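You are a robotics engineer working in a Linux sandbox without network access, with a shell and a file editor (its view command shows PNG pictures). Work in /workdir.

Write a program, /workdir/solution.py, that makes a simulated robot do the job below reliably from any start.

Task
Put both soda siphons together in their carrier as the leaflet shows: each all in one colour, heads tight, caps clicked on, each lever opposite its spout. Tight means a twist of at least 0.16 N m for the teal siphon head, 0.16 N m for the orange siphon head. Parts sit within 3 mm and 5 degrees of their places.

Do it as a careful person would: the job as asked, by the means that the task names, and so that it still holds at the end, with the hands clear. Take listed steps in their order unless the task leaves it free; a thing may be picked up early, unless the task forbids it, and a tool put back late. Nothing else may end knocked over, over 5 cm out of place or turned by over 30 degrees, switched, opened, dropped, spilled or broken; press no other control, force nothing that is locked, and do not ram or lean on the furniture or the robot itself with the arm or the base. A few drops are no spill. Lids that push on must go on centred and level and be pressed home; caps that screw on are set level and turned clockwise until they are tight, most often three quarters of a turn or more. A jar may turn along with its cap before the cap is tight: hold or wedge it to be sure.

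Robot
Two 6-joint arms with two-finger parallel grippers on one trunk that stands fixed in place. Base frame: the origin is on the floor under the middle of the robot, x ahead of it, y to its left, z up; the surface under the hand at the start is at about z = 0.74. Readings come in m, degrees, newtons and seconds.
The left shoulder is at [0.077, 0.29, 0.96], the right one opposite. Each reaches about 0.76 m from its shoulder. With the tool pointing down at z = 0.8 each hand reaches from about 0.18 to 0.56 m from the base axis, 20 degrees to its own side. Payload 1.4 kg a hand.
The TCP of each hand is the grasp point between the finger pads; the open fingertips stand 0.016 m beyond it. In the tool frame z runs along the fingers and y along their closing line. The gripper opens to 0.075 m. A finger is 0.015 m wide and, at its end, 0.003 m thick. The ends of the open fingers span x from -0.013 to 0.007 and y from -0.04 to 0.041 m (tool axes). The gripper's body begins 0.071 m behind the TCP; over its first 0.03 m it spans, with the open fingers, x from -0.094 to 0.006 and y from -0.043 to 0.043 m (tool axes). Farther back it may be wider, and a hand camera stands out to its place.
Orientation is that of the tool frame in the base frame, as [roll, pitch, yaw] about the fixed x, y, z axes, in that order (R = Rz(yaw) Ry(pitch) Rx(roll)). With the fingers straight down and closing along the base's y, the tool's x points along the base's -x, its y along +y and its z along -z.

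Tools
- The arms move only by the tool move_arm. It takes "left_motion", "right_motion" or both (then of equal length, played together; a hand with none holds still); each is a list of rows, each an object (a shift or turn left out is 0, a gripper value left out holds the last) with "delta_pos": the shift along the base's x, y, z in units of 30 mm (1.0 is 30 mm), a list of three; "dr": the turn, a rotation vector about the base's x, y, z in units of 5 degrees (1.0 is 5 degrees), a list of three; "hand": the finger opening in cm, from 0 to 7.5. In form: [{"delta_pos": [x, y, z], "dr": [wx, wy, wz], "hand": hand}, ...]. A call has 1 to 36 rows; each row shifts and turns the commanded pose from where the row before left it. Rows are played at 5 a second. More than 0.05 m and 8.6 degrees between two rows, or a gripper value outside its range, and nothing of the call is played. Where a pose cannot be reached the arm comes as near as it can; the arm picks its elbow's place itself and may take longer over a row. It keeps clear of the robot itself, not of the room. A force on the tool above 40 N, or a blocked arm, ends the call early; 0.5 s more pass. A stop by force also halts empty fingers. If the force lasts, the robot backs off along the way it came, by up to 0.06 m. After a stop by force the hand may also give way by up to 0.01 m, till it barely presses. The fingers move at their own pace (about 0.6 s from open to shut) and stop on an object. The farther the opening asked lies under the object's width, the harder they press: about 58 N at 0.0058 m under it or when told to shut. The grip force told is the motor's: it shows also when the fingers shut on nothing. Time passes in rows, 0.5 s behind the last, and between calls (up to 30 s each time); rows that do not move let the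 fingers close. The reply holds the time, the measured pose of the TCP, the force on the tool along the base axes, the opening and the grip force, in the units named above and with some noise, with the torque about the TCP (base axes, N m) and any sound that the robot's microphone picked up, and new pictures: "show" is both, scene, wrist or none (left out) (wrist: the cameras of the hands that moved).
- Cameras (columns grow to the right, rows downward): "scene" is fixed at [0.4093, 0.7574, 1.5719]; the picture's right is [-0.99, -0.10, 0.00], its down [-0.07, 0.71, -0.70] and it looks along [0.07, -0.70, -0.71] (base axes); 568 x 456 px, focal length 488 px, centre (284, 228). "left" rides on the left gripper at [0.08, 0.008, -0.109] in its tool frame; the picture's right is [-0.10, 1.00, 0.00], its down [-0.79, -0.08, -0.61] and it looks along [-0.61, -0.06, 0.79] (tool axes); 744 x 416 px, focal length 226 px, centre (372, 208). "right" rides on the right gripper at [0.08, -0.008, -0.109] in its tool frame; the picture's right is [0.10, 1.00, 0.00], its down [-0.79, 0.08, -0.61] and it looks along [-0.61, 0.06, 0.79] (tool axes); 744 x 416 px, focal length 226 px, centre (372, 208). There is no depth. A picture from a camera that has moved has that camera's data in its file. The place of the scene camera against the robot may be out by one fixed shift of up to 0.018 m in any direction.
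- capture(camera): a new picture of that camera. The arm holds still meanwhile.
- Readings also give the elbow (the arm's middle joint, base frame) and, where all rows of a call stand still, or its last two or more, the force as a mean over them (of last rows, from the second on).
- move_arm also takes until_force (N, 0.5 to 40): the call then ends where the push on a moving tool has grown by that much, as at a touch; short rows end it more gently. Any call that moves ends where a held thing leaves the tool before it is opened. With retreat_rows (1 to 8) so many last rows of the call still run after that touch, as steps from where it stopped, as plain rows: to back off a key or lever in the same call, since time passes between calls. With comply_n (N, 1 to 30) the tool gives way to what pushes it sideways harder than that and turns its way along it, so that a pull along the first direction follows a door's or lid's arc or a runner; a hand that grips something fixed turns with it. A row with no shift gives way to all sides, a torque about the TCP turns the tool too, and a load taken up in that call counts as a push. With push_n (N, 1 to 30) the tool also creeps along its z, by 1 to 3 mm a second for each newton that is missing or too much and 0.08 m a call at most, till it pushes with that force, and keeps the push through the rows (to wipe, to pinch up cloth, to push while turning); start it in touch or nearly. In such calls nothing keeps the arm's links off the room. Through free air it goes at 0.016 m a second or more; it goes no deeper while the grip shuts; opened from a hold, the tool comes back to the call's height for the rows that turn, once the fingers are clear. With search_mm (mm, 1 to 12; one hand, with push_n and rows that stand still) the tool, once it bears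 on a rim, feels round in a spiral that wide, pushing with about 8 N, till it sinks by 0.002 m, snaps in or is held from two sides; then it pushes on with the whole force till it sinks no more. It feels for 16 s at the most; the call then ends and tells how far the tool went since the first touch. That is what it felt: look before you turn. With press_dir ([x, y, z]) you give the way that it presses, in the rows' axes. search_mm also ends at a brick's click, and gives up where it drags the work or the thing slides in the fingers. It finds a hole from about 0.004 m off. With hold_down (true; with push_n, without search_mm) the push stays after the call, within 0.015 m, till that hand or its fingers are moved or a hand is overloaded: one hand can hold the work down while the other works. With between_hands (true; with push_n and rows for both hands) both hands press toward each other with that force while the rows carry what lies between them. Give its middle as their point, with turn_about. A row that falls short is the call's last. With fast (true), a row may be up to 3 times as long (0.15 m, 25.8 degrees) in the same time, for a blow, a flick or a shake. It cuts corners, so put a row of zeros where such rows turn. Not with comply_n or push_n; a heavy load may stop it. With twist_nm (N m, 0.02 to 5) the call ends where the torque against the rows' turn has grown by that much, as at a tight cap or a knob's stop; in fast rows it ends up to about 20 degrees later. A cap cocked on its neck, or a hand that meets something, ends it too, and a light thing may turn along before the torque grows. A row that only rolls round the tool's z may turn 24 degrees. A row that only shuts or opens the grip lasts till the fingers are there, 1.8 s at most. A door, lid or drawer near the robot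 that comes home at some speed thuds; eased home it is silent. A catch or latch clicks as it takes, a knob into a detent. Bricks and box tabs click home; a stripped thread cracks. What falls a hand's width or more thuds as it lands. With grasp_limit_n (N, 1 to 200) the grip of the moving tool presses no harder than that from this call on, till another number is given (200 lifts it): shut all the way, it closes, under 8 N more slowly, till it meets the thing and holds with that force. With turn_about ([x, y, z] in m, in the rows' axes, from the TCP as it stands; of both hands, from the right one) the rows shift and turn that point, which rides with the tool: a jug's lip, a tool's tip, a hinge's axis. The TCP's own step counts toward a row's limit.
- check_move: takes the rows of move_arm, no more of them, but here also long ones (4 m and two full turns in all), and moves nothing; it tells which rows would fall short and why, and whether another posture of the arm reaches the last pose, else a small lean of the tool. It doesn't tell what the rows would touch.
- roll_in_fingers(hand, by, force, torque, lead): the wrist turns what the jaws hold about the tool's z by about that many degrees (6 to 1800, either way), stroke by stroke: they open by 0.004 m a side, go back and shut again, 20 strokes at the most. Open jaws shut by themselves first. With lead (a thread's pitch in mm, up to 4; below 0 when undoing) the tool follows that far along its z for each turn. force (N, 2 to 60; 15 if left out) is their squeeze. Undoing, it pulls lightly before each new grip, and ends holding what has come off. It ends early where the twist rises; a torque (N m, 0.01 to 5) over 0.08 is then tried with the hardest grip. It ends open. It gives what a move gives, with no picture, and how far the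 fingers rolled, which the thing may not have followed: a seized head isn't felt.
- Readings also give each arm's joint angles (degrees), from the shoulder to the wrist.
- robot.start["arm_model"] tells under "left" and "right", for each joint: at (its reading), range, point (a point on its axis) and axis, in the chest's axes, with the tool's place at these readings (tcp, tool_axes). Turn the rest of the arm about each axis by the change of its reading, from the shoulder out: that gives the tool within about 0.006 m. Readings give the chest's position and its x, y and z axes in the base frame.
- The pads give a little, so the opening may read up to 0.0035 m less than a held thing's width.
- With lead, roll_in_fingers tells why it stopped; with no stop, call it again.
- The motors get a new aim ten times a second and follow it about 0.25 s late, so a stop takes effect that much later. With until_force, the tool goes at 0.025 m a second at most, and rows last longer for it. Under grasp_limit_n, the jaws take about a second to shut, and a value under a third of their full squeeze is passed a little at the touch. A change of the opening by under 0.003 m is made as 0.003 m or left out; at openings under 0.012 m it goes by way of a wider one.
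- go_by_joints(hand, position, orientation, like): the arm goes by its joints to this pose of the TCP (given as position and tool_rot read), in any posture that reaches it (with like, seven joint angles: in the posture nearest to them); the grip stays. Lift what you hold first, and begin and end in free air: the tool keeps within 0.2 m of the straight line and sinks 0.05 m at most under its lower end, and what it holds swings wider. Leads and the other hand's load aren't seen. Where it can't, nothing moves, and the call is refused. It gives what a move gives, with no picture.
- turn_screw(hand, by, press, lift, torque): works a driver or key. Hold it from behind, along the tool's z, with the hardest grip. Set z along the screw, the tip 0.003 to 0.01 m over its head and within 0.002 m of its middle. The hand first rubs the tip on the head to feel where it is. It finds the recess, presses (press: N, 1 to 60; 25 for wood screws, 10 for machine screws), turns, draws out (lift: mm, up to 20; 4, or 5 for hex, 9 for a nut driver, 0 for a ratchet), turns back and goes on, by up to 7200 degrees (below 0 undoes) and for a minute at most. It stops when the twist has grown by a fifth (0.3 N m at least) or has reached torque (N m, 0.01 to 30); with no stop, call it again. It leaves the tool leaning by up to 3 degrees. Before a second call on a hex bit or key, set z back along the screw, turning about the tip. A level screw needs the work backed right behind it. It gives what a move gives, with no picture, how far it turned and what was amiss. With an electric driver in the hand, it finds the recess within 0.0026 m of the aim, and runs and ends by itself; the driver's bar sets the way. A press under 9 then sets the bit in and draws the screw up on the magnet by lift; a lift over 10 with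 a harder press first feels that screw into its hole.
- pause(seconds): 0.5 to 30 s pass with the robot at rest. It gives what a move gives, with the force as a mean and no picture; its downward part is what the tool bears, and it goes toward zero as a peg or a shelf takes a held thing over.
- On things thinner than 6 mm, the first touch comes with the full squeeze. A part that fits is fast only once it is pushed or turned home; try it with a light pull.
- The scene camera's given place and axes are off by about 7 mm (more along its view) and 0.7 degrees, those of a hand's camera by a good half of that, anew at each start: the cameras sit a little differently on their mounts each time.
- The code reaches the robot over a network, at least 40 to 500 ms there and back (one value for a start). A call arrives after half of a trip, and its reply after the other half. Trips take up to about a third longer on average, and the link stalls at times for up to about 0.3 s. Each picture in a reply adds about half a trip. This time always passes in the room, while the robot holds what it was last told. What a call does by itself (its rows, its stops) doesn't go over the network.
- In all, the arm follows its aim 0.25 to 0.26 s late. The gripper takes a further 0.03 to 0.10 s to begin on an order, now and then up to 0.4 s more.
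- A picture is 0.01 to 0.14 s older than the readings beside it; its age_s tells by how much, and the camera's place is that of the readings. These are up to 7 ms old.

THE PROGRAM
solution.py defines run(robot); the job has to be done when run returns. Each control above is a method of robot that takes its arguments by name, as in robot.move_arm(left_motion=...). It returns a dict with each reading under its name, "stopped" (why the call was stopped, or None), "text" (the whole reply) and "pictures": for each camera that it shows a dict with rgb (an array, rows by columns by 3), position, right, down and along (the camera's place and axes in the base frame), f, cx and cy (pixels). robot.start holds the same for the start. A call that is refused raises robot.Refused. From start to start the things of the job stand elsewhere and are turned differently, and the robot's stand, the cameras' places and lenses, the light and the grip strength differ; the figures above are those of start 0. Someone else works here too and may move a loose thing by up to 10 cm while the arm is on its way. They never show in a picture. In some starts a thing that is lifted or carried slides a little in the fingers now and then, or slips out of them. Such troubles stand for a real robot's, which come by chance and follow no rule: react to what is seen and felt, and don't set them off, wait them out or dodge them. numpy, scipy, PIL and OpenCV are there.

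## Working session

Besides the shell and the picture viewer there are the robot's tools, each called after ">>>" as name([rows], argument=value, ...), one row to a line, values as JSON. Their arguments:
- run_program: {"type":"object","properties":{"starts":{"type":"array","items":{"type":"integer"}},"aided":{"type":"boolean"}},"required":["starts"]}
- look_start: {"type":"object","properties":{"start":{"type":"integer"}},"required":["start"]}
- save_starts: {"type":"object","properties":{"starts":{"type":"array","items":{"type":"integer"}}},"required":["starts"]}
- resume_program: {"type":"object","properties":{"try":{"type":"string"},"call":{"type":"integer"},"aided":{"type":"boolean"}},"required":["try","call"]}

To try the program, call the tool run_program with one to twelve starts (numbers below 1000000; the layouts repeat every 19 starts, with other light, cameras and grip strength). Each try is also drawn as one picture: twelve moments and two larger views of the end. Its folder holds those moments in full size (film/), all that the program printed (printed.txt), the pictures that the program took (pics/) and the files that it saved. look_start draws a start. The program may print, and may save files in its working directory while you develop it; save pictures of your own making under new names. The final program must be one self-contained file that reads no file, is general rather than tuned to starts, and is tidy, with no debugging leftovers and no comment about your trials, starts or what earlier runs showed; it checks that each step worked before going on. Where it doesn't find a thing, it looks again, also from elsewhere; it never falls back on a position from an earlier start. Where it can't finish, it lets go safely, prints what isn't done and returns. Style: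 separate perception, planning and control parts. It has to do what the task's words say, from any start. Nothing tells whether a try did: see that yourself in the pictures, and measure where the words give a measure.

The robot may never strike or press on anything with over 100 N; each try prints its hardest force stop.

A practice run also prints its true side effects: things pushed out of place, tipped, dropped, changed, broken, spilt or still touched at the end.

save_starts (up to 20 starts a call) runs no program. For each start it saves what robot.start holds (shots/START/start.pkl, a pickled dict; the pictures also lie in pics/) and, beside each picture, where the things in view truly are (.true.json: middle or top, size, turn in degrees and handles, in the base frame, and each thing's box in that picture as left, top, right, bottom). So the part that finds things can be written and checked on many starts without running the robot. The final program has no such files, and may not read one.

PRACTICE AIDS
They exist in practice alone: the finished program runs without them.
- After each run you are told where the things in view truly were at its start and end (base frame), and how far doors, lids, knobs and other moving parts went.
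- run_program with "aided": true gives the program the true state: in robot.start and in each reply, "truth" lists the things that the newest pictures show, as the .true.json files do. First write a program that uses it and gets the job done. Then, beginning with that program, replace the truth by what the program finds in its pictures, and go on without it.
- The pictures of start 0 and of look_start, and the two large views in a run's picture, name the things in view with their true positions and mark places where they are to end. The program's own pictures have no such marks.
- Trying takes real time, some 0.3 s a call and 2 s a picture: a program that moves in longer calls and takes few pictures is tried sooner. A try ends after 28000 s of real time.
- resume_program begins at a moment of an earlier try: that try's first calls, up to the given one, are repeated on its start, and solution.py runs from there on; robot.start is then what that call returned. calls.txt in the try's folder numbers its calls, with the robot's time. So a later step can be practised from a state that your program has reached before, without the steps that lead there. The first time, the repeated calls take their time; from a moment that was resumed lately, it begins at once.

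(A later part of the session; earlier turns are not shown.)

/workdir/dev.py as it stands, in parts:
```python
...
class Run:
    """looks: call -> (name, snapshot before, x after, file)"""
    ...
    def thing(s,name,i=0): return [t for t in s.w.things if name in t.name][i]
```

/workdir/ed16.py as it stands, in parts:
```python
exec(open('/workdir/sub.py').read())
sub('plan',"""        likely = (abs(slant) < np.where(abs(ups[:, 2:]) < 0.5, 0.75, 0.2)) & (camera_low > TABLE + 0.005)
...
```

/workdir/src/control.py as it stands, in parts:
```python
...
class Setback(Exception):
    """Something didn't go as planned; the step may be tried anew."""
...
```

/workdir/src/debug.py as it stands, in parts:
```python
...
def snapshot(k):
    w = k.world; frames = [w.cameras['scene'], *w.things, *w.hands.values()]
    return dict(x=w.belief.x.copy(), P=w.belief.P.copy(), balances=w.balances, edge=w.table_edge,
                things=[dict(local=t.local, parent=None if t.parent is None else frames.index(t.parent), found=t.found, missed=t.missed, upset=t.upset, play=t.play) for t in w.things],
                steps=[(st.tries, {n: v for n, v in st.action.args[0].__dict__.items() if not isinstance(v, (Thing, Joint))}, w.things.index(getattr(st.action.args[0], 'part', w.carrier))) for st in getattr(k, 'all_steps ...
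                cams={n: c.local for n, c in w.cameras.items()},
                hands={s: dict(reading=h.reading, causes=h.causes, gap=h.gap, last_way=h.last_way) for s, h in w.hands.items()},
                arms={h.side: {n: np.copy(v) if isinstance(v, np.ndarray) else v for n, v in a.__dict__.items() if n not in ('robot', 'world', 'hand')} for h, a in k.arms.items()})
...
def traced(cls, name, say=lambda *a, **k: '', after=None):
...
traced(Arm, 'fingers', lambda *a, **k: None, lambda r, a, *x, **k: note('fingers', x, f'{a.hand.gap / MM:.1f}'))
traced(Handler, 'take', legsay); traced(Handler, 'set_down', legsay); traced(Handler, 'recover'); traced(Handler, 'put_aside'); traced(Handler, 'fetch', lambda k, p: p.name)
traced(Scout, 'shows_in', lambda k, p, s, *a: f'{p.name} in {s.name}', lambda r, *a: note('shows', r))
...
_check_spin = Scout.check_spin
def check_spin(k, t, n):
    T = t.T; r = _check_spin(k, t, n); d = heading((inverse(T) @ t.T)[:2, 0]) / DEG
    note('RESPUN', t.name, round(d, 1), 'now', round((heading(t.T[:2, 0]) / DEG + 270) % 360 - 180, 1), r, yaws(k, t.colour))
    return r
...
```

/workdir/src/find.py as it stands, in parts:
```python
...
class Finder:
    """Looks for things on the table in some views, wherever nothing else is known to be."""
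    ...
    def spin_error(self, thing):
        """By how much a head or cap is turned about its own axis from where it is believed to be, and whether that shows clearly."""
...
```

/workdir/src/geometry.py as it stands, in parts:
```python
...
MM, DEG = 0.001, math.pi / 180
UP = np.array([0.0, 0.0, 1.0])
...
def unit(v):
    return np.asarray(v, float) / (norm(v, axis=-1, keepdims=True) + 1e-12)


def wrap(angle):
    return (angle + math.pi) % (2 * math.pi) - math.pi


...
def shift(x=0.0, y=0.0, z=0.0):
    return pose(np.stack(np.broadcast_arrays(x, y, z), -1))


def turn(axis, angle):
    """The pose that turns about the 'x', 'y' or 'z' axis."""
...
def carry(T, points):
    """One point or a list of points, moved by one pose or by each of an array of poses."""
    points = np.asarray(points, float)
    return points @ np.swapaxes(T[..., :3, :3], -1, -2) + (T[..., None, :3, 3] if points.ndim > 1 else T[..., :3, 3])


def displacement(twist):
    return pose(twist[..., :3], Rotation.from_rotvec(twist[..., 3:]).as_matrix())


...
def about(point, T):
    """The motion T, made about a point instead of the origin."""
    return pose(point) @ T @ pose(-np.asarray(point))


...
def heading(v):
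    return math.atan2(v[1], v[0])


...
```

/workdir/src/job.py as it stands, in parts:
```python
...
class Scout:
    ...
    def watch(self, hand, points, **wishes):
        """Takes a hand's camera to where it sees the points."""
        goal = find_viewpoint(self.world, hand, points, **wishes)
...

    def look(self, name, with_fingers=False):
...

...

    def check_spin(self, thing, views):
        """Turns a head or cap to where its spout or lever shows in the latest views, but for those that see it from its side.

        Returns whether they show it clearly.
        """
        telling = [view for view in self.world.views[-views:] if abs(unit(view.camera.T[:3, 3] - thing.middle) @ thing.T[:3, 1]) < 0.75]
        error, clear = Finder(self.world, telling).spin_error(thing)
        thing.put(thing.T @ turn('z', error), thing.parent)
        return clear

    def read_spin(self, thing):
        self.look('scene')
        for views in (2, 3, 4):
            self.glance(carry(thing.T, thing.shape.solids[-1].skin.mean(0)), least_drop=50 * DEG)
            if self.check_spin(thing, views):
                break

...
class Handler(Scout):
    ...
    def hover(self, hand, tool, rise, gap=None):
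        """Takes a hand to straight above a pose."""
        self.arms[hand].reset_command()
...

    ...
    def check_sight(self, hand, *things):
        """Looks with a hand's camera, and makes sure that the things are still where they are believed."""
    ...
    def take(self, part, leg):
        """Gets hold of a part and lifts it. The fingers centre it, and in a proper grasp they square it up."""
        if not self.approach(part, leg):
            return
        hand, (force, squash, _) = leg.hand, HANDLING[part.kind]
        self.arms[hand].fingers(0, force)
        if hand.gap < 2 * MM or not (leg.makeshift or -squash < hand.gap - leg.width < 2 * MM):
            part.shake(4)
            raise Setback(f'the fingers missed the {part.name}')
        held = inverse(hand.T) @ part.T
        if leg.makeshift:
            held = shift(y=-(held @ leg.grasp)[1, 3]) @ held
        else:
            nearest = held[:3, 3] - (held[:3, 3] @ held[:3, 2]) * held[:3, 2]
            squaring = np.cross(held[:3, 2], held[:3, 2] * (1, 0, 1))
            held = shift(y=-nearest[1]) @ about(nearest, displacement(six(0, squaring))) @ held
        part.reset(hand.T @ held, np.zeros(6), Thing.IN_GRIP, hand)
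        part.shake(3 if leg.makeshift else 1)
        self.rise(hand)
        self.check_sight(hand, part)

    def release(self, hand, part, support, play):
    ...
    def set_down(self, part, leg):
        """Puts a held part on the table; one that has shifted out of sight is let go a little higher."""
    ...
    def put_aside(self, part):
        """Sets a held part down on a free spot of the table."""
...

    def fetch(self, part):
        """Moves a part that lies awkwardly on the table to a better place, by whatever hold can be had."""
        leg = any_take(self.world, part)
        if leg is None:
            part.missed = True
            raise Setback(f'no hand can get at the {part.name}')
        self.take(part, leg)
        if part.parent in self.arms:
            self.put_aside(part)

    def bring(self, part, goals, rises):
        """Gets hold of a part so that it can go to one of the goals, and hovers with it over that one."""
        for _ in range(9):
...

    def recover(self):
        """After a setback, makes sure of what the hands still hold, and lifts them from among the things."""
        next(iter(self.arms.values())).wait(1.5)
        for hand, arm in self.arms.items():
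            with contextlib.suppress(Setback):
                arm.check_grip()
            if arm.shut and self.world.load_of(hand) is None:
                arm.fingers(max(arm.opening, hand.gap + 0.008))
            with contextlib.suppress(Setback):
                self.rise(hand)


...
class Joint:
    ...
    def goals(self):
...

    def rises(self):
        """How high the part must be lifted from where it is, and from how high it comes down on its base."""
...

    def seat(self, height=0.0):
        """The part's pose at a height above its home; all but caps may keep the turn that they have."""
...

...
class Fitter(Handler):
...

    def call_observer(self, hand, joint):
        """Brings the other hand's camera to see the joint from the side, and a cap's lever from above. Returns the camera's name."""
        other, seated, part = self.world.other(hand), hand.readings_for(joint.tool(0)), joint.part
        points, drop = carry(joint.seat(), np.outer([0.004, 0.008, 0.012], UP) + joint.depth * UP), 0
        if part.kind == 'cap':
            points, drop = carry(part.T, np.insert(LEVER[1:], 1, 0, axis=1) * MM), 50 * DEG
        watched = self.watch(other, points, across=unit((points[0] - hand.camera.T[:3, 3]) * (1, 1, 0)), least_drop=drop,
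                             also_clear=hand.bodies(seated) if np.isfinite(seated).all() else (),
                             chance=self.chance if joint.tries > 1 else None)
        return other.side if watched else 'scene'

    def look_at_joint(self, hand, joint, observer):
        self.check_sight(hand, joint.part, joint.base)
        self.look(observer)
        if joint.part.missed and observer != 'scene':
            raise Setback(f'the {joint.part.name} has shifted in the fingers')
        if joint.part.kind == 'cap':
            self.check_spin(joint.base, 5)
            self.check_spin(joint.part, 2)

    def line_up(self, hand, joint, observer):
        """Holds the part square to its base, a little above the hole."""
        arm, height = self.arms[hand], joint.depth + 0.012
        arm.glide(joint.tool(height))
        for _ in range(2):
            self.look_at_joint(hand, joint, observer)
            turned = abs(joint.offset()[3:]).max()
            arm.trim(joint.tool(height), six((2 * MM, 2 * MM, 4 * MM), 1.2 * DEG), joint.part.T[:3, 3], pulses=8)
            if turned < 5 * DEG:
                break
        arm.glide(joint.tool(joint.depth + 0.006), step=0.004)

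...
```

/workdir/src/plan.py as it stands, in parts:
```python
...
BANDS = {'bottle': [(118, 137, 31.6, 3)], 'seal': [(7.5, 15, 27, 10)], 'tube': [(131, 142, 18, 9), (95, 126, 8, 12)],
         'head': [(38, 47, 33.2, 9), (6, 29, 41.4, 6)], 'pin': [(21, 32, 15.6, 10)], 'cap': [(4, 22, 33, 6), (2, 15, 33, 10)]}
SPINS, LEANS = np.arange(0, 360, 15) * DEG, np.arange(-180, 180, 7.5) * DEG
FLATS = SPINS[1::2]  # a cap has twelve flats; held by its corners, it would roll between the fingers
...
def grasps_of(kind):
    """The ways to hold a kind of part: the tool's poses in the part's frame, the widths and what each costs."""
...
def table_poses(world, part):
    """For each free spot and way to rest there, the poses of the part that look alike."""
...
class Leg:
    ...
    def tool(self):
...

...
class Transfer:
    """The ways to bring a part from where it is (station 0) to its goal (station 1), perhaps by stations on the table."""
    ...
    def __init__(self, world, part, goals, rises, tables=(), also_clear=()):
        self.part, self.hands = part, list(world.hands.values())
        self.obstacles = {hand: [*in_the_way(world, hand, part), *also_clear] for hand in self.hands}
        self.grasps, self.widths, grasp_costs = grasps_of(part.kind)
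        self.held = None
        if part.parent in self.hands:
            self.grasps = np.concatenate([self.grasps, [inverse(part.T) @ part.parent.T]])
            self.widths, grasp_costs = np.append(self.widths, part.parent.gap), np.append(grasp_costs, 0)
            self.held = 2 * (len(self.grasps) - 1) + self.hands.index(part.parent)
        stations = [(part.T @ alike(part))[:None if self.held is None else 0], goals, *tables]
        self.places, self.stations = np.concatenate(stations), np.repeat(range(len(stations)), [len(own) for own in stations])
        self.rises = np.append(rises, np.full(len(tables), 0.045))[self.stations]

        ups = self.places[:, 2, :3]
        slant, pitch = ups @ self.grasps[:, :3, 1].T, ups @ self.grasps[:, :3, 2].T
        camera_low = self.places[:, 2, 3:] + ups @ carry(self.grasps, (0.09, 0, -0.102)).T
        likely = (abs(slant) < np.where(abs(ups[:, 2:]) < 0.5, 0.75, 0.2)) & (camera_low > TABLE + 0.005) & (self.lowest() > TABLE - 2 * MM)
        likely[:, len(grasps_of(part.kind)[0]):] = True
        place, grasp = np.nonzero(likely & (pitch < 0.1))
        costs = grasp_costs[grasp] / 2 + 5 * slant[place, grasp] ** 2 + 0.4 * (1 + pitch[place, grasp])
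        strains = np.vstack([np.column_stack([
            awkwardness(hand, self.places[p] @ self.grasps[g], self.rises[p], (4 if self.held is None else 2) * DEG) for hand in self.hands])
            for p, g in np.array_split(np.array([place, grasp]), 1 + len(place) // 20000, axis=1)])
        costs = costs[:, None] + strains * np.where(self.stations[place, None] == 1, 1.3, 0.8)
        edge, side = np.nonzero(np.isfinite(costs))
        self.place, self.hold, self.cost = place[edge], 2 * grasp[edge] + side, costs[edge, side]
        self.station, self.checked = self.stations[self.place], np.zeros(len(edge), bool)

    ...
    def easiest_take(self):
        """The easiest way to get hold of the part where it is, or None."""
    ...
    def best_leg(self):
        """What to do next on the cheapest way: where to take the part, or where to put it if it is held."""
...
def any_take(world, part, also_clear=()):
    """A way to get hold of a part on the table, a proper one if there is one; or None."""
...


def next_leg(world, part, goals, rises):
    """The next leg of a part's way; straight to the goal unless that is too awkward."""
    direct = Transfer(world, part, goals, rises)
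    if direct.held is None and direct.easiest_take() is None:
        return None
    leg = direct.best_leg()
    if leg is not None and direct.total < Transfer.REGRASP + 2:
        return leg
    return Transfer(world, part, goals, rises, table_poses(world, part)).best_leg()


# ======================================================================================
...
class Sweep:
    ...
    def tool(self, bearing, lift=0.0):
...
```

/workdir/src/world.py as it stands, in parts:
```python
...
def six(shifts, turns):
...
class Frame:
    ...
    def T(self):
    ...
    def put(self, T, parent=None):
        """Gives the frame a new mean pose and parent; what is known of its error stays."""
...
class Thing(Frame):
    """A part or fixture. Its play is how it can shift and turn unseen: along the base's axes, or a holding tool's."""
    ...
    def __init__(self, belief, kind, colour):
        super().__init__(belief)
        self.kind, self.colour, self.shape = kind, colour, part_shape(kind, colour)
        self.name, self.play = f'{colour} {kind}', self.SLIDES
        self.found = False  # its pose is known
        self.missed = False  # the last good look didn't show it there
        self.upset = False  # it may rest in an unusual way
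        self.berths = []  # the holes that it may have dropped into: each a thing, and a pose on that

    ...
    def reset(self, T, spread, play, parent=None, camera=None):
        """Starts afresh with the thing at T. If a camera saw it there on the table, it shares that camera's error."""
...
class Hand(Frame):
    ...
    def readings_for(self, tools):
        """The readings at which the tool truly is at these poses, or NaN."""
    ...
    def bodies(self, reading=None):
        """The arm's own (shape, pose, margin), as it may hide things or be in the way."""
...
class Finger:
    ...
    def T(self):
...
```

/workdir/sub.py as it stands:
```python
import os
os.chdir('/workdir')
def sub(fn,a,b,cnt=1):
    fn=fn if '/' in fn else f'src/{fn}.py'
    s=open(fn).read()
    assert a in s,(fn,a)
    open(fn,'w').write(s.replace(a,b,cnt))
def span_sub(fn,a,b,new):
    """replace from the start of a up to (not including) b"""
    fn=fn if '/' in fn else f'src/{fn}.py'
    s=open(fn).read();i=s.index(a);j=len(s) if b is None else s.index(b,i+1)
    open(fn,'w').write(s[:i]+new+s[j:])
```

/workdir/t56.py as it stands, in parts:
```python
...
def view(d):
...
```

```bash
cd /workdir && cat > ed17.py <<'EOF'
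exec(open('/workdir/sub.py').read())
sub('plan',"'pin': [(21, 32, 15.6, 10)], 'cap'","'pin': [(21, 32, 15.6, 10), (3, 19, 11.6, 10)],\n         'cap'")
sub('world',"""        self.berths = []""","""        self.pinched = False  # it was last taken by a makeshift grasp
        self.berths = []""")
# a makeshift hold never goes straight to the goal
sub('plan',"""        costs = costs[:, None] + strains * np.where(self.stations[place, None] == 1, 1.3, 0.8)
""","""        costs = costs[:, None] + strains * np.where(self.stations[place, None] == 1, 1.3, 0.8)
        if part.pinched and tables:
            costs[(self.stations[place] == 1) & (grasp >= len(grasps_of(part.kind)[0]))] = np.inf
""")
span_sub('plan','def next_leg','\n\n# =====','''def next_leg(world, part, goals, rises):
    """The next leg of a part's way; straight to the goal unless that is too awkward, or the hold a makeshift one."""
    direct = Transfer(world, part, goals, rises)
    if direct.held is None and direct.easiest_take() is None:
        return None
    leg = None if direct.held is not None and part.pinched else direct.best_leg()
    if leg is not None and direct.total < Transfer.REGRASP + 2:
        return leg
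    tables = table_poses(world, part)
    return Transfer(world, part, goals, rises, tables).best_leg() if tables else leg
''')
sub('job',"""            held = shift(y=-nearest[1]) @ about(nearest, displacement(six(0, squaring))) @ held
        part.reset(hand.T @ held, np.zeros(6), Thing.IN_GRIP, hand)
""","""            held = shift(y=-nearest[1]) @ about(nearest, displacement(six(0, squaring))) @ held
            if part.kind == 'cap':
                held = held @ turn('z', wrap((heading(held[1]) - FLATS[0]) * len(FLATS)) / len(FLATS))
        part.reset(hand.T @ held, np.zeros(6), Thing.IN_GRIP, hand)
        part.pinched = leg.makeshift
""")
span_sub('job','    def fetch(','    def recover','''    def take_anyhow(self, part):
        """Takes a part that lies awkwardly on the table, by whatever hold can be had."""
        leg = None if part.parent is not None else any_take(self.world, part)
        if leg is None:
            part.missed = True
            raise Setback(f'no hand can get at the {part.name}')
        self.take(part, leg)

    def bring(self, part, goals, rises):
        """Gets hold of a part so that it can go to one of the goals, and hovers with it over that one."""
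        for _ in range(10):
            held = part.parent in self.arms
            if part.kind == 'cap' and not held and abs(part.T[2, 2]) > 0.5:
                self.read_spin(part)
            leg = next_leg(self.world, part, goals(), rises())
            if leg is None:
                (self.put_aside if held else self.take_anyhow)(part)
            elif not held:
                self.take(part, leg)
            elif not leg.at_goal:
                self.set_down(part, leg)
            else:
                self.hover(leg.hand, leg.tool, leg.rise)
                return leg.hand
        raise Setback(f'there is no way to bring the {part.name} to its place')

''')
sub('job',"""            if part.parent in self.arms:
                self.put_aside(part)
            elif any_take(world, part, siphons) is None:
                self.fetch(part)
""","""            if part.parent is None and any_take(world, part, siphons) is None:
                self.take_anyhow(part)
            if part.parent in self.arms:
                self.put_aside(part)
""")
sub('debug',"traced(Handler, 'fetch', lambda k, p: p.name)","traced(Handler, 'take_anyhow', lambda k, p: p.name)")
sub('debug',"upset=t.upset,","upset=t.upset, pinched=t.pinched,")
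# caps: the observer watches the joint as for all parts; only a gross error of the lever is taken from it
span_sub('job','    def call_observer','    def line_up','''    def call_observer(self, hand, joint):
        """Brings the other hand's camera to see the joint from the side. Returns the name of the camera that watches."""
        other, seated = self.world.other(hand), hand.readings_for(joint.tool(0))
        points = carry(joint.seat(), np.outer([0.004, 0.008, 0.012], UP) + joint.depth * UP)
        watched = self.watch(other, points, across=unit((points[0] - hand.camera.T[:3, 3]) * (1, 1, 0)),
                             also_clear=hand.bodies(seated) if np.isfinite(seated).all() else (),
                             chance=self.chance if joint.tries > 1 else None)
        return other.side if watched else 'scene'

    def look_at_joint(self, hand, joint, observer):
        self.check_sight(hand, joint.part, joint.base)
        self.look(observer)
        if joint.part.missed and observer != 'scene':
            raise Setback(f'the {joint.part.name} has shifted in the fingers')
        if joint.part.kind == 'cap':
            self.check_spin(joint.base, 5)
            self.check_spin(joint.part, 2, least=8 * DEG)

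''')
span_sub('job','    def check_spin','    def read_spin','''    def check_spin(self, thing, views, least=0.0):
        """Turns a head or cap to where its spout or lever shows in the latest views, if it is off by `least` or more.

        Views from its side tell little and are left out. Returns whether the others show it clearly.
        """
        telling = [view for view in self.world.views[-views:] if abs(unit(view.camera.T[:3, 3] - thing.middle) @ thing.T[:3, 1]) < 0.75]
        error, clear = Finder(self.world, telling).spin_error(thing)
        thing.put(thing.T @ turn('z', error * (abs(error) >= least)), thing.parent)
        return clear

''')
sub('debug',"def check_spin(k, t, n):\n    T = t.T; r = _check_spin(k, t, n)","def check_spin(k, t, n, **kw):\n    T = t.T; r = _check_spin(k, t, n, **kw)")
EOF
python3 ed17.py; timeout 550 python3 t66.py pin; grep -nE "STEP|SETBACK|take |set_down|put_aside|fetch|TEXT|search|fingers|find " runs/029_start41/log.txt | cut -c1-200 | head -70
```

```text
pin 0 0 R30>0 (1,0s,49) | L52>0 (1,0s,19) | R30>0 (1,1s,98) | R52>0 (1,0s,32)
pin 180 0 NONE(2s,0) | NONE(1s,0) | NONE(2s,0) | NONE(1s,0)
pin 85 0 L60>0 (1,0s,45) | L83>0 (1,0s,26) | R105>85 L83>0 (3,1s,110) | R38>0 (3,0s,11)
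2:   0    0.0 STEP survey
5:   1    0.0     find wood carrier ['0.56/0'] [0.61 0.05 0.74]
6:   1    0.0     find teal bottle ['0.29/0'] [0.41 0.44 0.74]
7:   1    0.0     find orange bottle ['0.44/0'] [0.38 0.13 0.74]
8:   1    0.0     find brown stand ['0.60/0'] [ 0.51 -0.17  0.74]
50:  26   52.0     find teal head ['0.76/90', '0.70/90', '0.67/90', '0.66/90', '0.65/90', '0.62/90', '0.55/90', '0.55/90', '0.54/90', '0.48/90', '0.48/90', '0.46/90'] [ 0.57 -0.3   0.76]
63:  26   52.0     find orange head ['0.60/90', '0.57/90', '0.55/90', '0.54/90', '0.53/90', '0.51/90', '0.51/90', '0.47/90', '0.46/90'] [ 0.78 -0.22  0.76]
73:  26   52.0     find teal cap ['0.60/0'] [0.44 0.03 0.74]
74:  26   52.0     find orange cap ['0.60/0'] [ 0.49 -0.29  0.74]
75:  26   52.0     find red seal ['0.72/0', '0.71/0'] [0.54 0.25 0.74]
78:  26   52.0     find red seal ['0.71/0'] [ 0.66 -0.15  0.74]
79:  26   52.0     find brass pin ['0.51/0', '0.46/0'] [ 0.48 -0.06  0.74]
82:  26   52.0     find brass pin ['0.46/0'] [0.44 0.3  0.74]
84:  26   52.0 STEP clear_the_way
85:  26   52.0 STEP fit teal bottle
86:  26   52.0   take teal bottle left lean 52 at [0.41 0.45 0.74] q [ 25.   3. 144. -17.  -7. -10.]
93:  33   87.5     fingers (0, 40) 29.6
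121:  59  126.0   fingers (0.0456,) 45.6
129:  62  128.3 STEP fit orange bottle
130:  62  128.3   take orange bottle left lean 52 at [0.38 0.14 0.74] q [-25.  -1. 147. -17.  -4.  -6.]
137:  68  142.0     fingers (0, 40) 30.0
171: 100  195.2   fingers (0.046,) 46.0
179: 103  197.4 STEP fit red seal
180: 103  197.4   take red seal left lean 45 at [0.54 0.25 0.74] q [ -8.  40. 115. -19.   6.   2.]
187: 110  213.5     fingers (0, 1.5) 24.6
211: 128  238.2   fingers (0.0406,) 40.6
219: 131  240.5 STEP fit red seal
220: 131  240.5   take red seal right lean 45 at [ 0.66 -0.14  0.74] q [11. 63. 66.  8. 25. 29.]
227: 148  266.9     fingers (0, 1.5) 24.6
261: 184  318.6   fingers (0.0406,) 40.6
269: 187  320.9 STEP fit white tube
270: 187  320.9   take white tube left lean 52 at [ 0.5  -0.13  0.75] q [-44.  46.  73.   9.  -1.  -4.]
279: 197  343.5     fingers (0, 20) 16.8
307: 219  377.8   fingers (0.0324,) 32.4
315: 222  380.1 STEP fit white tube
316: 222  380.1   take white tube right lean 60 at [ 0.51 -0.19  0.75] q [ 14.  11. 135. -29.   2.   4.]
323: 229  395.0     fingers (0, 20) 16.4
351: 254  431.8   fingers (0.0324,) 32.4
359: 257  434.1 STEP fit teal head
360: 257  434.1   take teal head right lean 105 at [ 0.57 -0.29  0.76] q [ 0. 63. 58. 41.  1. -2.]
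367: 264  458.8     fingers (0, 40) 40.2
370: 266  461.1   set_down teal head right lean 105 at [0.29 0.1  0.76] q [62. 51. 78. 32.  1.  1.]
378: 273  481.2     fingers (0.0562,) 56.2
381: 275  483.5   take teal head left lean 52 at [0.28 0.1  0.76] q [ -9.  53.  99.  59. -28.  63.]
390: 295  517.4     fingers (0, 40) 33.1
417: 318  548.2   fingers (0.0488,) 48.8
425: 321  550.5 STEP tighten teal head
433: 328  563.0   fingers (0, 40) 32.8
434: 331  570.4   fingers (0.047,) 46.8
439: 335  578.1   fingers (0, 40) 33.5
440: 338  585.6   fingers (0.047,) 47.2
445: 341  593.0   fingers (0, 40) 33.5
446: 344  600.4   fingers (0.047,) 46.8
451: 347  607.1   fingers (0, 40) 33.9
452: 350  614.5   fingers (0.047,) 46.8
457: 353  622.0   fingers (0, 40) 33.5
458: 356  629.6   fingers (0.047,) 46.4
463: 359  636.3   fingers (0, 40) 33.1
464: 362  643.7   fingers (0.047,) 46.8
469: 365  650.9   fingers (0, 40) 32.0
470: 368  658.4   fingers (0.047,) 47.2
475: 372  667.0   fingers (0, 40) 31.2
476: 375  674.4   fingers (0.047,) 47.2
481: 378  681.3   fingers (0, 40) 32.4
482: 381  689.0   fingers (0.047,) 47.2
487: 384  696.2   fingers (0, 40) 33.1
488: 387  703.6   fingers (0.047,) 46.8
493: 390  710.8   fingers (0, 40) 33.5
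494: 393  718.9   fingers (0.047,) 47.6
499: 396  726.3   fingers (0, 40) 33.9
```

```bash
cd /workdir && sed -n '/STEP fit orange head/,$p' runs/029_start41/log.txt | cut -c1-220 | head -90; cat v.py
```

```text
 448  840.5 STEP fit orange head
 448  840.5   fetch orange head
 448  840.5     take orange head right lean 141 at [ 0.77 -0.21  0.76] q [ 5. 78. 44. -2. 19. 35.]
 449  852.9       run right 30 rows miss [-0.   0.3 -0.3  0.2 -0.  -0.1] [-0.2 -0.3 -2.3  0.1  0.3 -0.1]
 450  852.9       look right cam 0.4mm 0.23deg wcarrier:82/99^8.0 tbottle:80/76^7.9 obottle:72/98^7.8 thead:64/98^7.7 ohead:291/99^1.4
 450  852.9       trim 0 calls [ 1.8 -0.5  8.4  0.2 -0.8  0.4] -> [ 1.8 -0.5  8.4  0.2 -0.8  0.4] True
 451  855.8       run right 4 rows miss [ 0.1  0.9 -1.1  1.2 -0.  -0.2] [-1.8  1.5 -6.8  0.0  1.1  0.0]
 452  855.8       look right cam 0.5mm 0.12deg wcarrier:249/98^1.5 tbottle:56/86^1.6 obottle:45/99^2.6 thead:33/96^1.8 ohead:275/98
 459  866.0       trim 7 calls [ 2.4 -1.9  2.8 -0.0 -1.0  0.1] -> [-0.6  0.3 -1.0  0.7 -0.6 -0.1] True
 460  868.3       fingers (0, 40) 0.0
 460  868.3       SETBACK the fingers missed the orange head
 460  868.3 STEP fit orange head
 460  868.3   recover 
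 462  871.6     fingers (np.float64(0.05069617800304055),) 50.3
 463  874.0     run right 5 rows miss [-0.   0.2 -0.5 -0.3  0.   0. ] [ 2.2  0.0  2.2  0.0 -0.6 -0.0]
 463  874.0   fetch orange head
 463  874.0     take orange head right lean 142 at [ 0.77 -0.21  0.76] q [ 5. 77. 46. -4. 20. 40.]
 464  882.9       run right 13 rows miss [-0.2 -0.3 -1.2  0.7  0.2  0.1] [ 3.7 -1.4 11.2  0.0 -0.9  0.0]
 465  882.9       look right cam 0.4mm 0.04deg wcarrier:114/99 tbottle:50/98 obottle:135/99^1.4 thead:81/98 MISSED:orange head
 465  882.9       SETBACK the orange head isn't where it was
 465  882.9 STEP fit orange head
 465  882.9   recover 
 466  885.8   search orange head
 467  885.8     look scene cam 0.1mm 0.01deg wcarrier:340/99^7.0 tbottle:59/98^7.4 obottle:63/99^5.6 bstand:89/99 thead:101/98^7.3 tcap:54/99 bpin:42/98 bpin:39/99 MISSED:orange head
 468  885.8     look left cam 0.2mm 0.05deg wcarrier:270/98 tbottle:104/98 obottle:141/99 bstand:283/99 wtube:38/99 thead:251/99 ohead:64/83^3.7 ocap:60/99 rseal:48/99 bpin:99/99
 469  885.8     look right cam 0.3mm 0.18deg wcarrier:132/94^1.4 tbottle:55/99^1.8 obottle:124/99^1.2 thead:92/99^1.9 MISSED:orange head
 469  885.8     find orange head ['0.57/90', '0.51/90', '0.50/90', '0.49/90', '0.48/90', '0.41/90', '0.41/90', '0.36/90'] [ 0.84 -0.17  0.76]
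 469  885.8     trial 0.24 [-0.71 -0.71  0.  ]
 469  885.8     trial 0.26 [-0.87 -0.5   0.  ]
 469  885.8     trial 0.33 [0. 1. 0.]
 469  885.8     trial 0.57 [0.26 0.97 0.  ]
 469  885.8     trial 0.28 [-0.26  0.97  0.  ]
 469  885.8     trial 0.21 [ 0.26 -0.97  0.  ]
 469  885.8     trial 0.23 [0.87 0.5  0.  ]
 469  885.8     trial 0.29 [0.71 0.71 0.  ]
 469  885.8   fetch orange head
 469  885.8     take orange head right lean 100 at [ 0.8  -0.2   0.76] q [ 10.  85.  36.  -8. -13. -46.]
 470  900.6       run right 28 rows miss [-0.1 -0.2  0.1 -1.1 -0.   0. ] [ 2.7 -1.1  5.4  0.2 -1.2 -0.1]
 471  900.6       look right cam 0.6mm 0.06deg ohead:333/93^2.6
 472  902.2       trim 1 calls [-4.4 -0.3 -4.6 -0.4  0.7 -4.2] -> [-0.8  0.6  2.6 -0.8 -0.6 -3.0] True
 473  904.3       run right 4 rows miss [-0.1  0.8 -1.2  0.7  0.4  0.1] [ 0.3  0.1 -3.2 -0.0  0.3  0.3]
 474  904.3       look right cam 0.5mm 0.04deg ohead:288/93
 474  904.3       trim 0 calls [ 0.3 -0.6 -0.7 -0.1 -0.6 -0.4] -> [ 0.3 -0.6 -0.7 -0.1 -0.6 -0.4] True
 475  907.2       fingers (0, 40) 0.0
 475  907.2       SETBACK the fingers missed the orange head
 475  907.2 STEP fit orange head
 475  907.2   recover 
 477  910.7     fingers (np.float64(0.05826918927190408),) 58.9
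 478  912.8     run right 4 rows miss [-0.1  0.5 -1.2  0.8  0.1  0. ] [ 1.0 -0.2  0.0 -0.0  0.1  0.1]
 478  912.8   fetch orange head
 478  912.8     take orange head right lean 105 at [ 0.8  -0.2   0.76] q [  7.  83.  37.   3.  -8. -94.]
 479  921.5       run right 18 rows miss [-0.   0.  -1.6  0.9 -0.2  0.1] [ 2.9 -0.2  8.6 -0.1 -0.6 -0.1]
 480  921.5       look right cam 0.0mm 0.00deg  MISSED:orange head
 480  921.5       SETBACK the orange head isn't where it was
 480  921.5 STEP fit orange head
 480  921.5   recover 
 481  924.2   search orange head
 482  924.2     look scene cam 0.1mm 0.01deg wcarrier:337/99 tbottle:63/98 obottle:74/99 bstand:80/99 thead:101/98 tcap:54/99 bpin:40/98 bpin:39/99 MISSED:orange head
 483  924.2     look left cam 0.3mm 0.05deg wcarrier:271/98 tbottle:109/99 obottle:131/99 bstand:282/99 wtube:34/99 thead:257/98 ohead:86/93^8.4 ocap:62/99 rseal:46/99 bpin:96/99
 484  924.2     look right cam 0.0mm 0.00deg  MISSED:orange head
 484  924.2     find orange head ['0.62/107', '0.61/90', '0.61/90', '0.59/90', '0.58/107', '0.57/90', '0.57/107', '0.54/107', '0.53/107', '0.48/0'] [ 0.83 -0.2   0.77]
 484  924.2     trial 0.68 [-0.48  0.83 -0.29]
 484  924.2     trial 0.45 [-0.5   0.87  0.  ]
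 484  924.2     trial 0.46 [-0.71  0.71  0.  ]
 484  924.2     trial 0.20 [ 0.5  -0.87  0.  ]
 484  924.2     trial 0.67 [-0.68  0.68 -0.29]
 484  924.2     trial 0.25 [ 0.71 -0.71  0.  ]
 484  924.2     trial 0.21 [ 0.68 -0.68 -0.29]
 484  924.2     trial 0.23 [ 0.48 -0.83 -0.29]
 484  924.2     trial 0.67 [-0.25  0.92 -0.29]
 484  924.2     trial 0.21 [0. 0. 1.]
 484  924.2   fetch orange head
 484  924.2     SETBACK no hand can get at the orange head
 484  924.2 STEP fit orange head
 484  924.2   recover 
 485  932.6   search orange head
 486  932.6     look scene cam 0.1mm 0.01deg wcarrier:344/98 tbottle:63/98 obottle:74/99 bstand:80/99 thead:101/98 tcap:54/99 bpin:40/98 bpin:39/99 MISSED:orange head
 487  932.6     look left cam 0.1mm 0.01deg wcarrier:271/98 tbottle:113/99 obottle:140/99 bstand:282/99 wtube:36/99 thead:257/98 ohead:86/98 ocap:62/99 rseal:46/99 bpin:96/98
 488  932.6     look right cam 0.3mm 0.01deg ohead:282/99
 488  932.6   fetch orange head
 488  932.6     SETBACK no hand can get at the orange head
 488  932.6 STEP fit orange head
 488  932.6   recover 
 489  939.3   search orange head
 490  939.3     look scene cam 0.1mm 0.01deg wcarrier:344/98 tbottle:63/98 obottle:77/99 bstand:80/99 thead:103/98 tcap:54/99 bpin:40/98 bpin:39/99 MISSED:orange head
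 491  939.3     look left cam 0.0mm 0.00deg wcarrier:267/98 tbottle:109/99 obottle:141/99 bstand:282/99 wtube:36/99 thead:257/98 ohead:84/98 ocap:62/99 rseal:46/99 bpin:96/98
 492  939.3     look right cam 0.2mm 0.02deg ohead:285/99
 492  939.3   fetch orange head
 492  939.3     SETBACK no hand can get at the orange head
 492  939.3 STEP fit orange head
"""v.py run scale cols call[b] ...   whole pictures;  v.py run z:thing[:i]:radius_mm[:dz] cols call..  zoom"""
exec(open('/workdir/dev.py').read())
r=Run(sys.argv[1]);ims=[]
for c in sys.argv[4:]:
    v=r.at(int(c.rstrip('bn')),'b' not in c);m='n' not in c
    if sys.argv[2][0]=='z':
        _,name,i,rad,dz,size=(sys.argv[2].split(':')+['0','400'][len(sys.argv[2].split(':'))-4:])
        t=r.thing(name.replace('_',' '),int(i));ims.append(zoom(r.w,v,carry(t.T,t.shape.middle*[0,0,1]+[0,0,float(dz)*MM]),float(rad)*MM,int(size),f'{v.call} {v.name}',m))
    else: ims.append(show(r.w,v,float(sys.argv[2]),None,f'{v.call} {v.name}',m))
grid(ims,int(sys.argv[3]))
```

```bash
cd /workdir && python3 v.py 029_start41 z:orange_head:0:70:0:480 3 450 452 465 471 474 488 && cat > t67.py <<'EOF'
exec(open('/workdir/dev.py').read())
r=Run(sys.argv[1])
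for c in range(int(sys.argv[3]),int(sys.argv[4])):
    if c in r.calls:
        x=r.calls[c];o=x[4]
        print(c,x[2],[(t['centre'],t['yaw'],t['tilt']) for t in o.get('truth') or [] if all(k in t['name'] for k in sys.argv[2].split('_'))],o['right_wrist_force'],o['right_finger_gap'],o['right_position'])
EOF
python3 t67.py 029_start41 orange_head 446 490
```

```text
Traceback (most recent call last):
  File "/workdir/t67.py", line 6, in <module>
    print(c,x[2],[(t['centre'],t['yaw'],t['tilt']) for t in o.get('truth') or [] if all(k in t['name'] for k in sys.argv[2].split('_'))],o['right_wrist_force'],o['right_finger_gap'],o['right_position'])
                                                                                                                                         ~^^^^^^^^^^^^^^^^^^^^^
KeyError: 'right_wrist_force'
```

View /workdir/v/a.png

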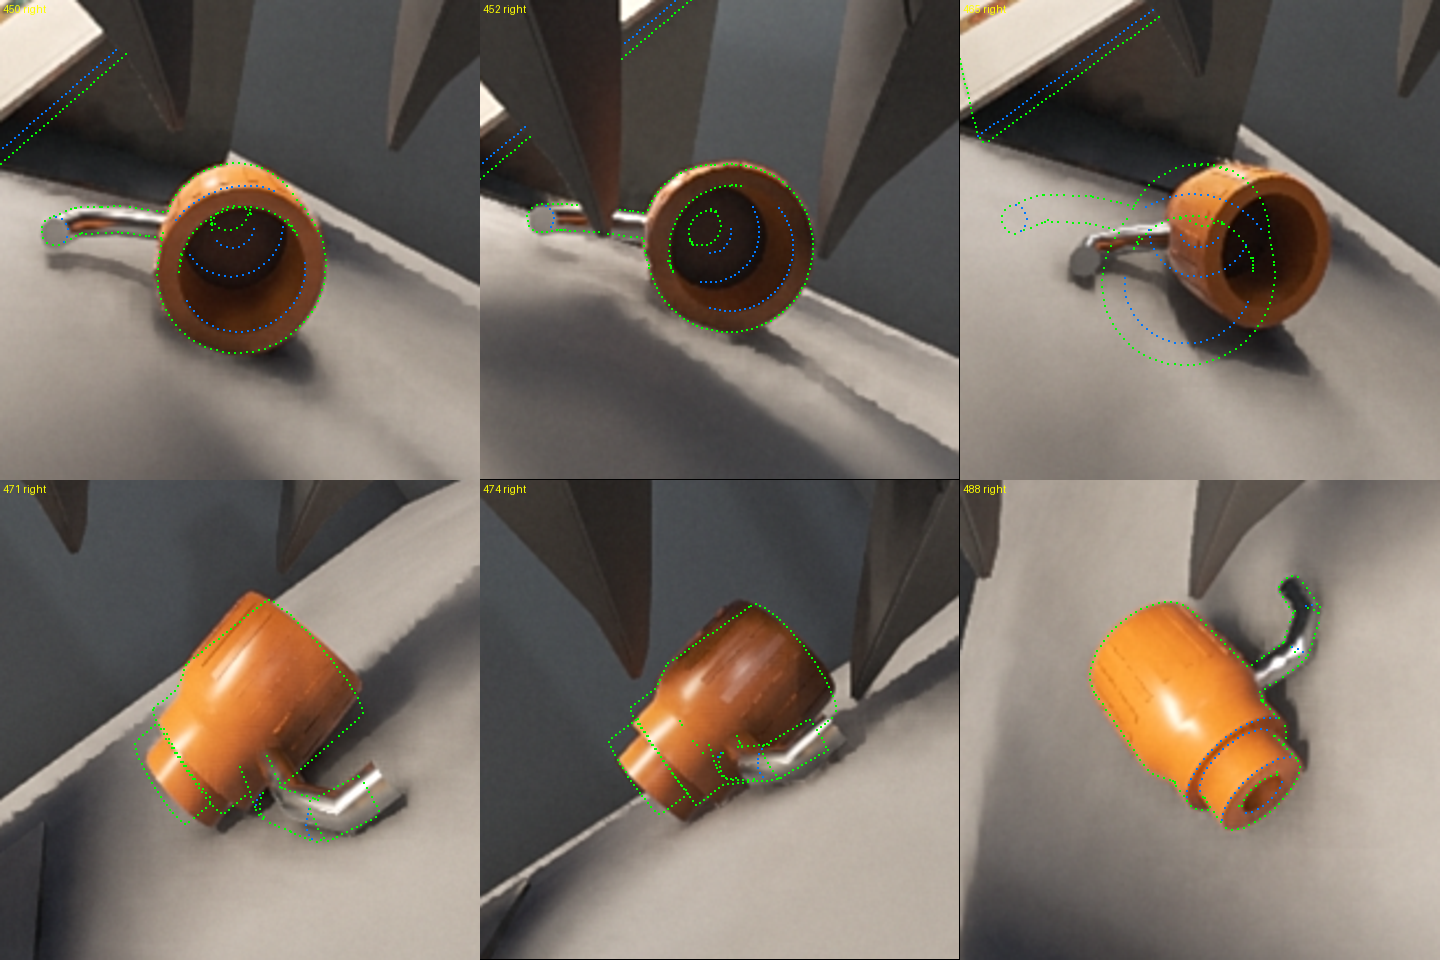

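```bash
cd /workdir && sed -i "s/o\['right_wrist_force'\],o\['right_finger_gap'\],o\['right_position'\]/o.get('right_wrist_force'),o.get('right_finger_gap'),o.get('right_position')/" t67.py && python3 t67.py 029_start41 orange_head 446 490 | cut -c1-200; cat t50.py; grep -n "fetch" -A14 runs/029_start51/log.txt | cut -c1-200 | head -70
```

```text
446 capture [([0.778, -0.176, 0.756], 141.0, 90)] None None None
447 move_arm [([0.778, -0.176, 0.756], 141.0, 90)] [0.3, -0.1, -0.1] 0.0562 [0.3105, -0.4442, 1.0785]
448 capture [([0.778, -0.176, 0.756], 141.0, 90)] None None None
449 move_arm [([0.778, -0.176, 0.756], 141.0, 90)] [-6.2, -0.2, -0.2] 0.0511 [0.7601, -0.2068, 0.8183]
450 capture [([0.778, -0.176, 0.756], 141.0, 90)] None None None
451 move_arm [([0.778, -0.176, 0.756], 141.0, 90)] [2.4, -0.1, -0.3] 0.0511 [0.76, -0.2057, 0.784]
452 capture [([0.778, -0.176, 0.756], 141.0, 90)] None None None
453 move_arm [([0.778, -0.176, 0.756], 141.0, 90)] [-10.2, -1.6, 1.5] 0.0511 [0.7691, -0.2064, 0.8027]
454 move_arm [([0.775, -0.171, 0.756], 124.0, 94)] [2.2, 0.6, -2.2] 0.0511 [0.7624, -0.2086, 0.7826]
455 move_arm [([0.777, -0.171, 0.756], 105.0, 102)] [-11.7, -0.7, 1.8] 0.0511 [0.7653, -0.2063, 0.7965]
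456 move_arm [([0.777, -0.171, 0.756], 105.0, 102)] [5.6, 0.9, -1.4] 0.0511 [0.7579, -0.2087, 0.7771]
457 move_arm [([0.778, -0.172, 0.756], 108.0, 102)] [8.2, 0.9, -1.4] 0.0511 [0.7628, -0.2069, 0.7881]
458 move_arm [([0.778, -0.172, 0.756], 108.0, 102)] [-8.0, -0.6, 0.6] 0.0511 [0.7599, -0.2076, 0.7835]
459 move_arm [([0.778, -0.172, 0.756], 108.0, 102)] [-0.3, 0.0, 0.0] 0.0511 [0.7631, -0.2079, 0.7878]
460 move_arm [([0.796, -0.173, 0.755], 127.0, 107)] [5.3, 0.2, -0.5] 0.0 [0.7633, -0.2079, 0.7878]
461 pause [([0.796, -0.173, 0.755], 127.0, 107)] [5.3, 0.3, -0.7] 0.0 [0.7632, -0.208, 0.7878]
462 move_arm [([0.796, -0.173, 0.755], 127.0, 107)] [4.8, 0.3, -0.1] 0.0503 [0.7632, -0.208, 0.7878]
463 move_arm [([0.796, -0.173, 0.755], 127.0, 107)] [-2.5, 0.3, -0.3] 0.0503 [0.7652, -0.208, 0.829]
464 move_arm [([0.796, -0.173, 0.755], 127.0, 107)] [2.6, -0.1, 1.1] 0.0503 [0.7659, -0.2081, 0.8388]
465 capture [([0.796, -0.173, 0.755], 127.0, 107)] None None None
466 pause [([0.796, -0.173, 0.755], 127.0, 107)] [5.9, 0.6, 0.5] 0.0503 [0.7659, -0.2083, 0.8384]
467 capture [([0.796, -0.173, 0.755], 127.0, 107)] None None None
468 capture [([0.796, -0.173, 0.755], 127.0, 107)] None None None
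469 capture [([0.796, -0.173, 0.755], 127.0, 107)] None None None
470 move_arm [([0.796, -0.173, 0.755], 127.0, 107)] [-3.9, -0.6, 0.0] 0.0581 [0.787, -0.1802, 0.831]
471 capture [([0.796, -0.173, 0.755], 127.0, 107)] None None None
472 move_arm [([0.796, -0.173, 0.755], 127.0, 107)] [-0.1, 0.1, 0.0] 0.0581 [0.7836, -0.181, 0.8232]
473 move_arm [([0.796, -0.173, 0.755], 127.0, 107)] [2.1, 0.0, -0.7] 0.0581 [0.783, -0.1799, 0.7866]
474 capture [([0.796, -0.173, 0.755], 127.0, 107)] None None None
475 move_arm [([0.808, -0.187, 0.755], 175.0, 106)] [1.6, 1.0, -1.2] 0.0 [0.784, -0.1794, 0.7883]
476 pause [([0.808, -0.187, 0.755], 175.0, 106)] [2.2, 1.3, -0.6] 0.0 [0.784, -0.1794, 0.7884]
477 move_arm [([0.808, -0.189, 0.755], 179.0, 106)] [3.9, 0.5, -0.8] 0.0589 [0.7857, -0.1791, 0.7915]
478 move_arm [([0.809, -0.189, 0.755], 178.0, 106)] [7.8, 1.8, 0.1] 0.0589 [0.7866, -0.1795, 0.8263]
479 move_arm [([0.809, -0.189, 0.755], 178.0, 106)] [3.4, 0.6, 0.5] 0.0484 [0.7845, -0.1895, 0.8376]
480 capture [([0.809, -0.189, 0.755], 178.0, 106)] None None None
481 pause [([0.809, -0.189, 0.755], 178.0, 106)] [5.5, 0.8, 0.3] 0.0484 [0.7844, -0.1895, 0.8373]
482 capture [([0.809, -0.189, 0.755], 178.0, 106)] None None None
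483 capture [([0.809, -0.189, 0.755], 178.0, 106)] None None None
484 capture [([0.809, -0.189, 0.755], 178.0, 106)] None None None
485 pause [([0.809, -0.189, 0.755], 178.0, 106)] [5.2, 0.7, 0.8] 0.0484 [0.7843, -0.1895, 0.8363]
486 capture [([0.809, -0.189, 0.755], 178.0, 106)] None None None
487 capture [([0.809, -0.189, 0.755], 178.0, 106)] None None None
488 capture [([0.809, -0.189, 0.755], 178.0, 106)] None None None
489 pause [([0.809, -0.189, 0.755], 178.0, 106)] [4.8, 0.9, -0.5] 0.0484 [0.784, -0.1894, 0.8356]
exec(open('/workdir/t16.py').read().split('if __na'+'me__')[0])
def tell(w,part,tag):
    t0=time.time();leg=makeshift_leg(w,part);s=f'{tag} {part.name} {np.round(part.middle[:2],3)} {len(surface_of(part.kind)[0])} {time.time()-t0:.1f}s {__import__("resource").getrusage(0).ru_maxrss // 1024}MB'
    if leg is None: print(s,'NONE');return
    T=leg.tool;a,b,sq=pinches(part,T[None],0);cost=rate_pinches(leg.hand,part,T[None],obstacles_for(w,leg.hand,[part]))[2][0]
    print(s,leg.hand.side,f'cost {cost:.1f} tilt {angle_between(T[:3,2],-UP)/DEG:.0f} slant {math.degrees(math.asin(T[2,1])):.0f} width {leg.width/MM:.1f} sq {sq[0]:.2f}','at',*[np.round(carry(inverse(part.T),p[0])/MM) for p in (a,b)],'pads',*[np.round(carry(inverse(T),p[0])[::2]/MM) for p in (a,b)],'q',np.round(leg.hand.readings_for(T)/DEG),flush=True)
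    return leg
if __name__=='__main__':
  w=load(18);tell(w,max(w.pins,key=lambda p:p.T[0,3]),18)
  r=Run('027_start37');r.at(28);tell(r.w,r.thing('pin',0),37)
  r=Run('027_start33');r.at(28);tell(r.w,r.thing('orange cap',0),33)
  for k,kind,i in ((14,'cap',1),(3,'head',1),(8,'head',1),(13,'head',1),(16,'cap',1),(16,'cap',0)):
    w,part,goals,rise=upto(k,kind,i);tell(w,part,k)
549: 433  910.0   fetch orange head
550- 433  910.0     take orange head right lean 37 at [ 0.76 -0.19  0.76] q [ 10.  73.  51.   2.  -4. -11.]
551- 434  923.9       run right 29 rows miss [-0.1  0.2 -0.8  0.1 -0.1 -0.1] [ 2.9 -0.3  3.4  0.1 -0.6 -0.2]
552- 435  923.9       look right cam 1.8mm 0.09deg wcarrier:340/99^1.8 obottle:126/97^1.8 ohead:359/99^2.8
553- 436  926.1       trim 1 calls [-3.5 -0.8  3.0 -0.0 -0.1  0.4] -> [ 0.0  0.1  4.2  0.3 -1.0  0.2] True
554- 437  928.4       run right 4 rows miss [ 0.   0.  -0.8  1.2 -0.3 -0. ] [-0.1 -0.6  1.6 -0.2  0.4 -0.2]
555- 438  928.4       look right cam 1.2mm 0.08deg wcarrier:465/98^1.2 obottle:120/96^1.3 ohead:362/99^1.1
556- 439  930.4       trim 1 calls [ 0.3  0.1 -5.7  0.2 -0.3  0.2] -> [ 0.0 -0.1  0.6  0.1 -0.5  0.2] True
557- 440  932.9       fingers (0, 40) 0.0
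558- 440  932.9       SETBACK the fingers missed the orange head
559- 440  932.9 STEP fit orange head
560- 440  932.9   recover 
561- 442  936.5     fingers (np.float64(0.04850125499507835),) 48.5
562- 443  938.8     run right 4 rows miss [-0.1  0.  -0.5  0.2 -0.   0. ] [ 1.7 -0.9  3.1  0.0 -0.3 -0.1]
563: 443  938.8   fetch orange head
564- 443  938.8     take orange head right lean 36 at [ 0.76 -0.19  0.76] q [ 11.  71.  54.  -0.  -7. -10.]
565- 444  947.5       run right 8 rows miss [ 0.   0.5 -0.6  0.4  0.   0.1] [-0.0  0.3 -2.8 -0.2  0.3  0.1]
566- 445  947.5       look right cam 0.6mm 0.09deg wcarrier:374/99 obottle:320/97 ohead:325/92^5.8
567- 446  949.8       trim 1 calls [ 5.7  3.9  1.9  0.2 -0.4 -4.0] -> [-3.0 -0.8 -6.5 -1.8  1.8 -2.6] True
568- 447  952.3       run right 5 rows miss [-0.   0.4 -1.6  0.2 -0.  -0.2] [ 5.4  0.7  7.0  0.3 -1.1 -0.1]
569- 448  952.3       look right cam 0.8mm 0.09deg wcarrier:339/99 MISSED:orange head
570- 457  966.9       trim 9 calls [ -5.3  -1.5 -10.6  -0.4   1.2   0.1] -> [ 0.9  0.1  0.6 -0.2 -0.6 -0.1] True
571- 458  969.4       fingers (0, 40) 0.0
572- 458  969.4       SETBACK the fingers missed the orange head
573- 458  969.4 STEP fit orange head
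574- 458  969.4   recover 
575- 460  973.2     fingers (np.float64(0.048523552550409355),) 48.1
576- 461  975.7     run right 5 rows miss [ 0.  -0.  -0.5  0.1  0.  -0. ] [ 1.7  0.4  3.6  0.1 -0.4  0.0]
577- 461  975.7   search orange head
--
593: 464  975.7   fetch orange head
594- 464  975.7     take orange head right lean 43 at [ 0.79 -0.18  0.76] q [10. 78. 42.  5. -2. -2.]
595- 465  987.4       run right 8 rows miss [ 0.1  0.4 -0.4  0.4 -0.8 -0.4] [-0.4 -0.9 -2.7 -0.2  0.3 -0.8]
596- 466  987.4       look right cam 1.0mm 0.06deg wcarrier:350/99 ohead:294/94^1.7
597- 466  987.4       trim 0 calls [-1.8 -1.1  2.9  0.4 -0.5  3.9] -> [-1.8 -1.1  2.9  0.4 -0.5  3.9] True
598- 467  990.6       run right 4 rows miss [-0.2  0.2 -0.5 -0.   0.1  0.1] [ 1.8 -1.7  1.0  0.0 -0.3 -0.1]
599- 468  990.6       look right cam 1.0mm 0.09deg wcarrier:530/97 ohead:279/94
600- 475 1001.9       trim 7 calls [-0.8  1.8 -5.8 -0.0  0.4 -0.0] -> [-0.5 -0.3  0.5 -0.2 -0.6 -0.6] True
601- 476 1004.2       fingers (0, 40) 23.0
602- 477 1006.6       run right 5 rows miss [ 0.   0.2  0.1  0.1 -0.1 -0. ] [-1.5 -0.1 -3.8 -0.1  0.5 -0.0]
603- 478 1006.6       look right cam 2.3mm 0.18deg wcarrier:408/98^3.8 obottle:208/94^4.5 ohead:218/95^2.3
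604- 478 1006.6     put_aside 
605- 478 1006.6       set_down orange head right lean 49 at [0.42 0.09 0.76] q [ 47.  37. 115. -16.   0.  -5.]
606- 478 1006.6         park left
607- 479 1015.0           run left 25 rows miss [ 0.3 -0.4  0.3 -0.1 -0.3 -0.2] [-1.3  0.0  0.3  0.0 -0.2 -0.1]
```

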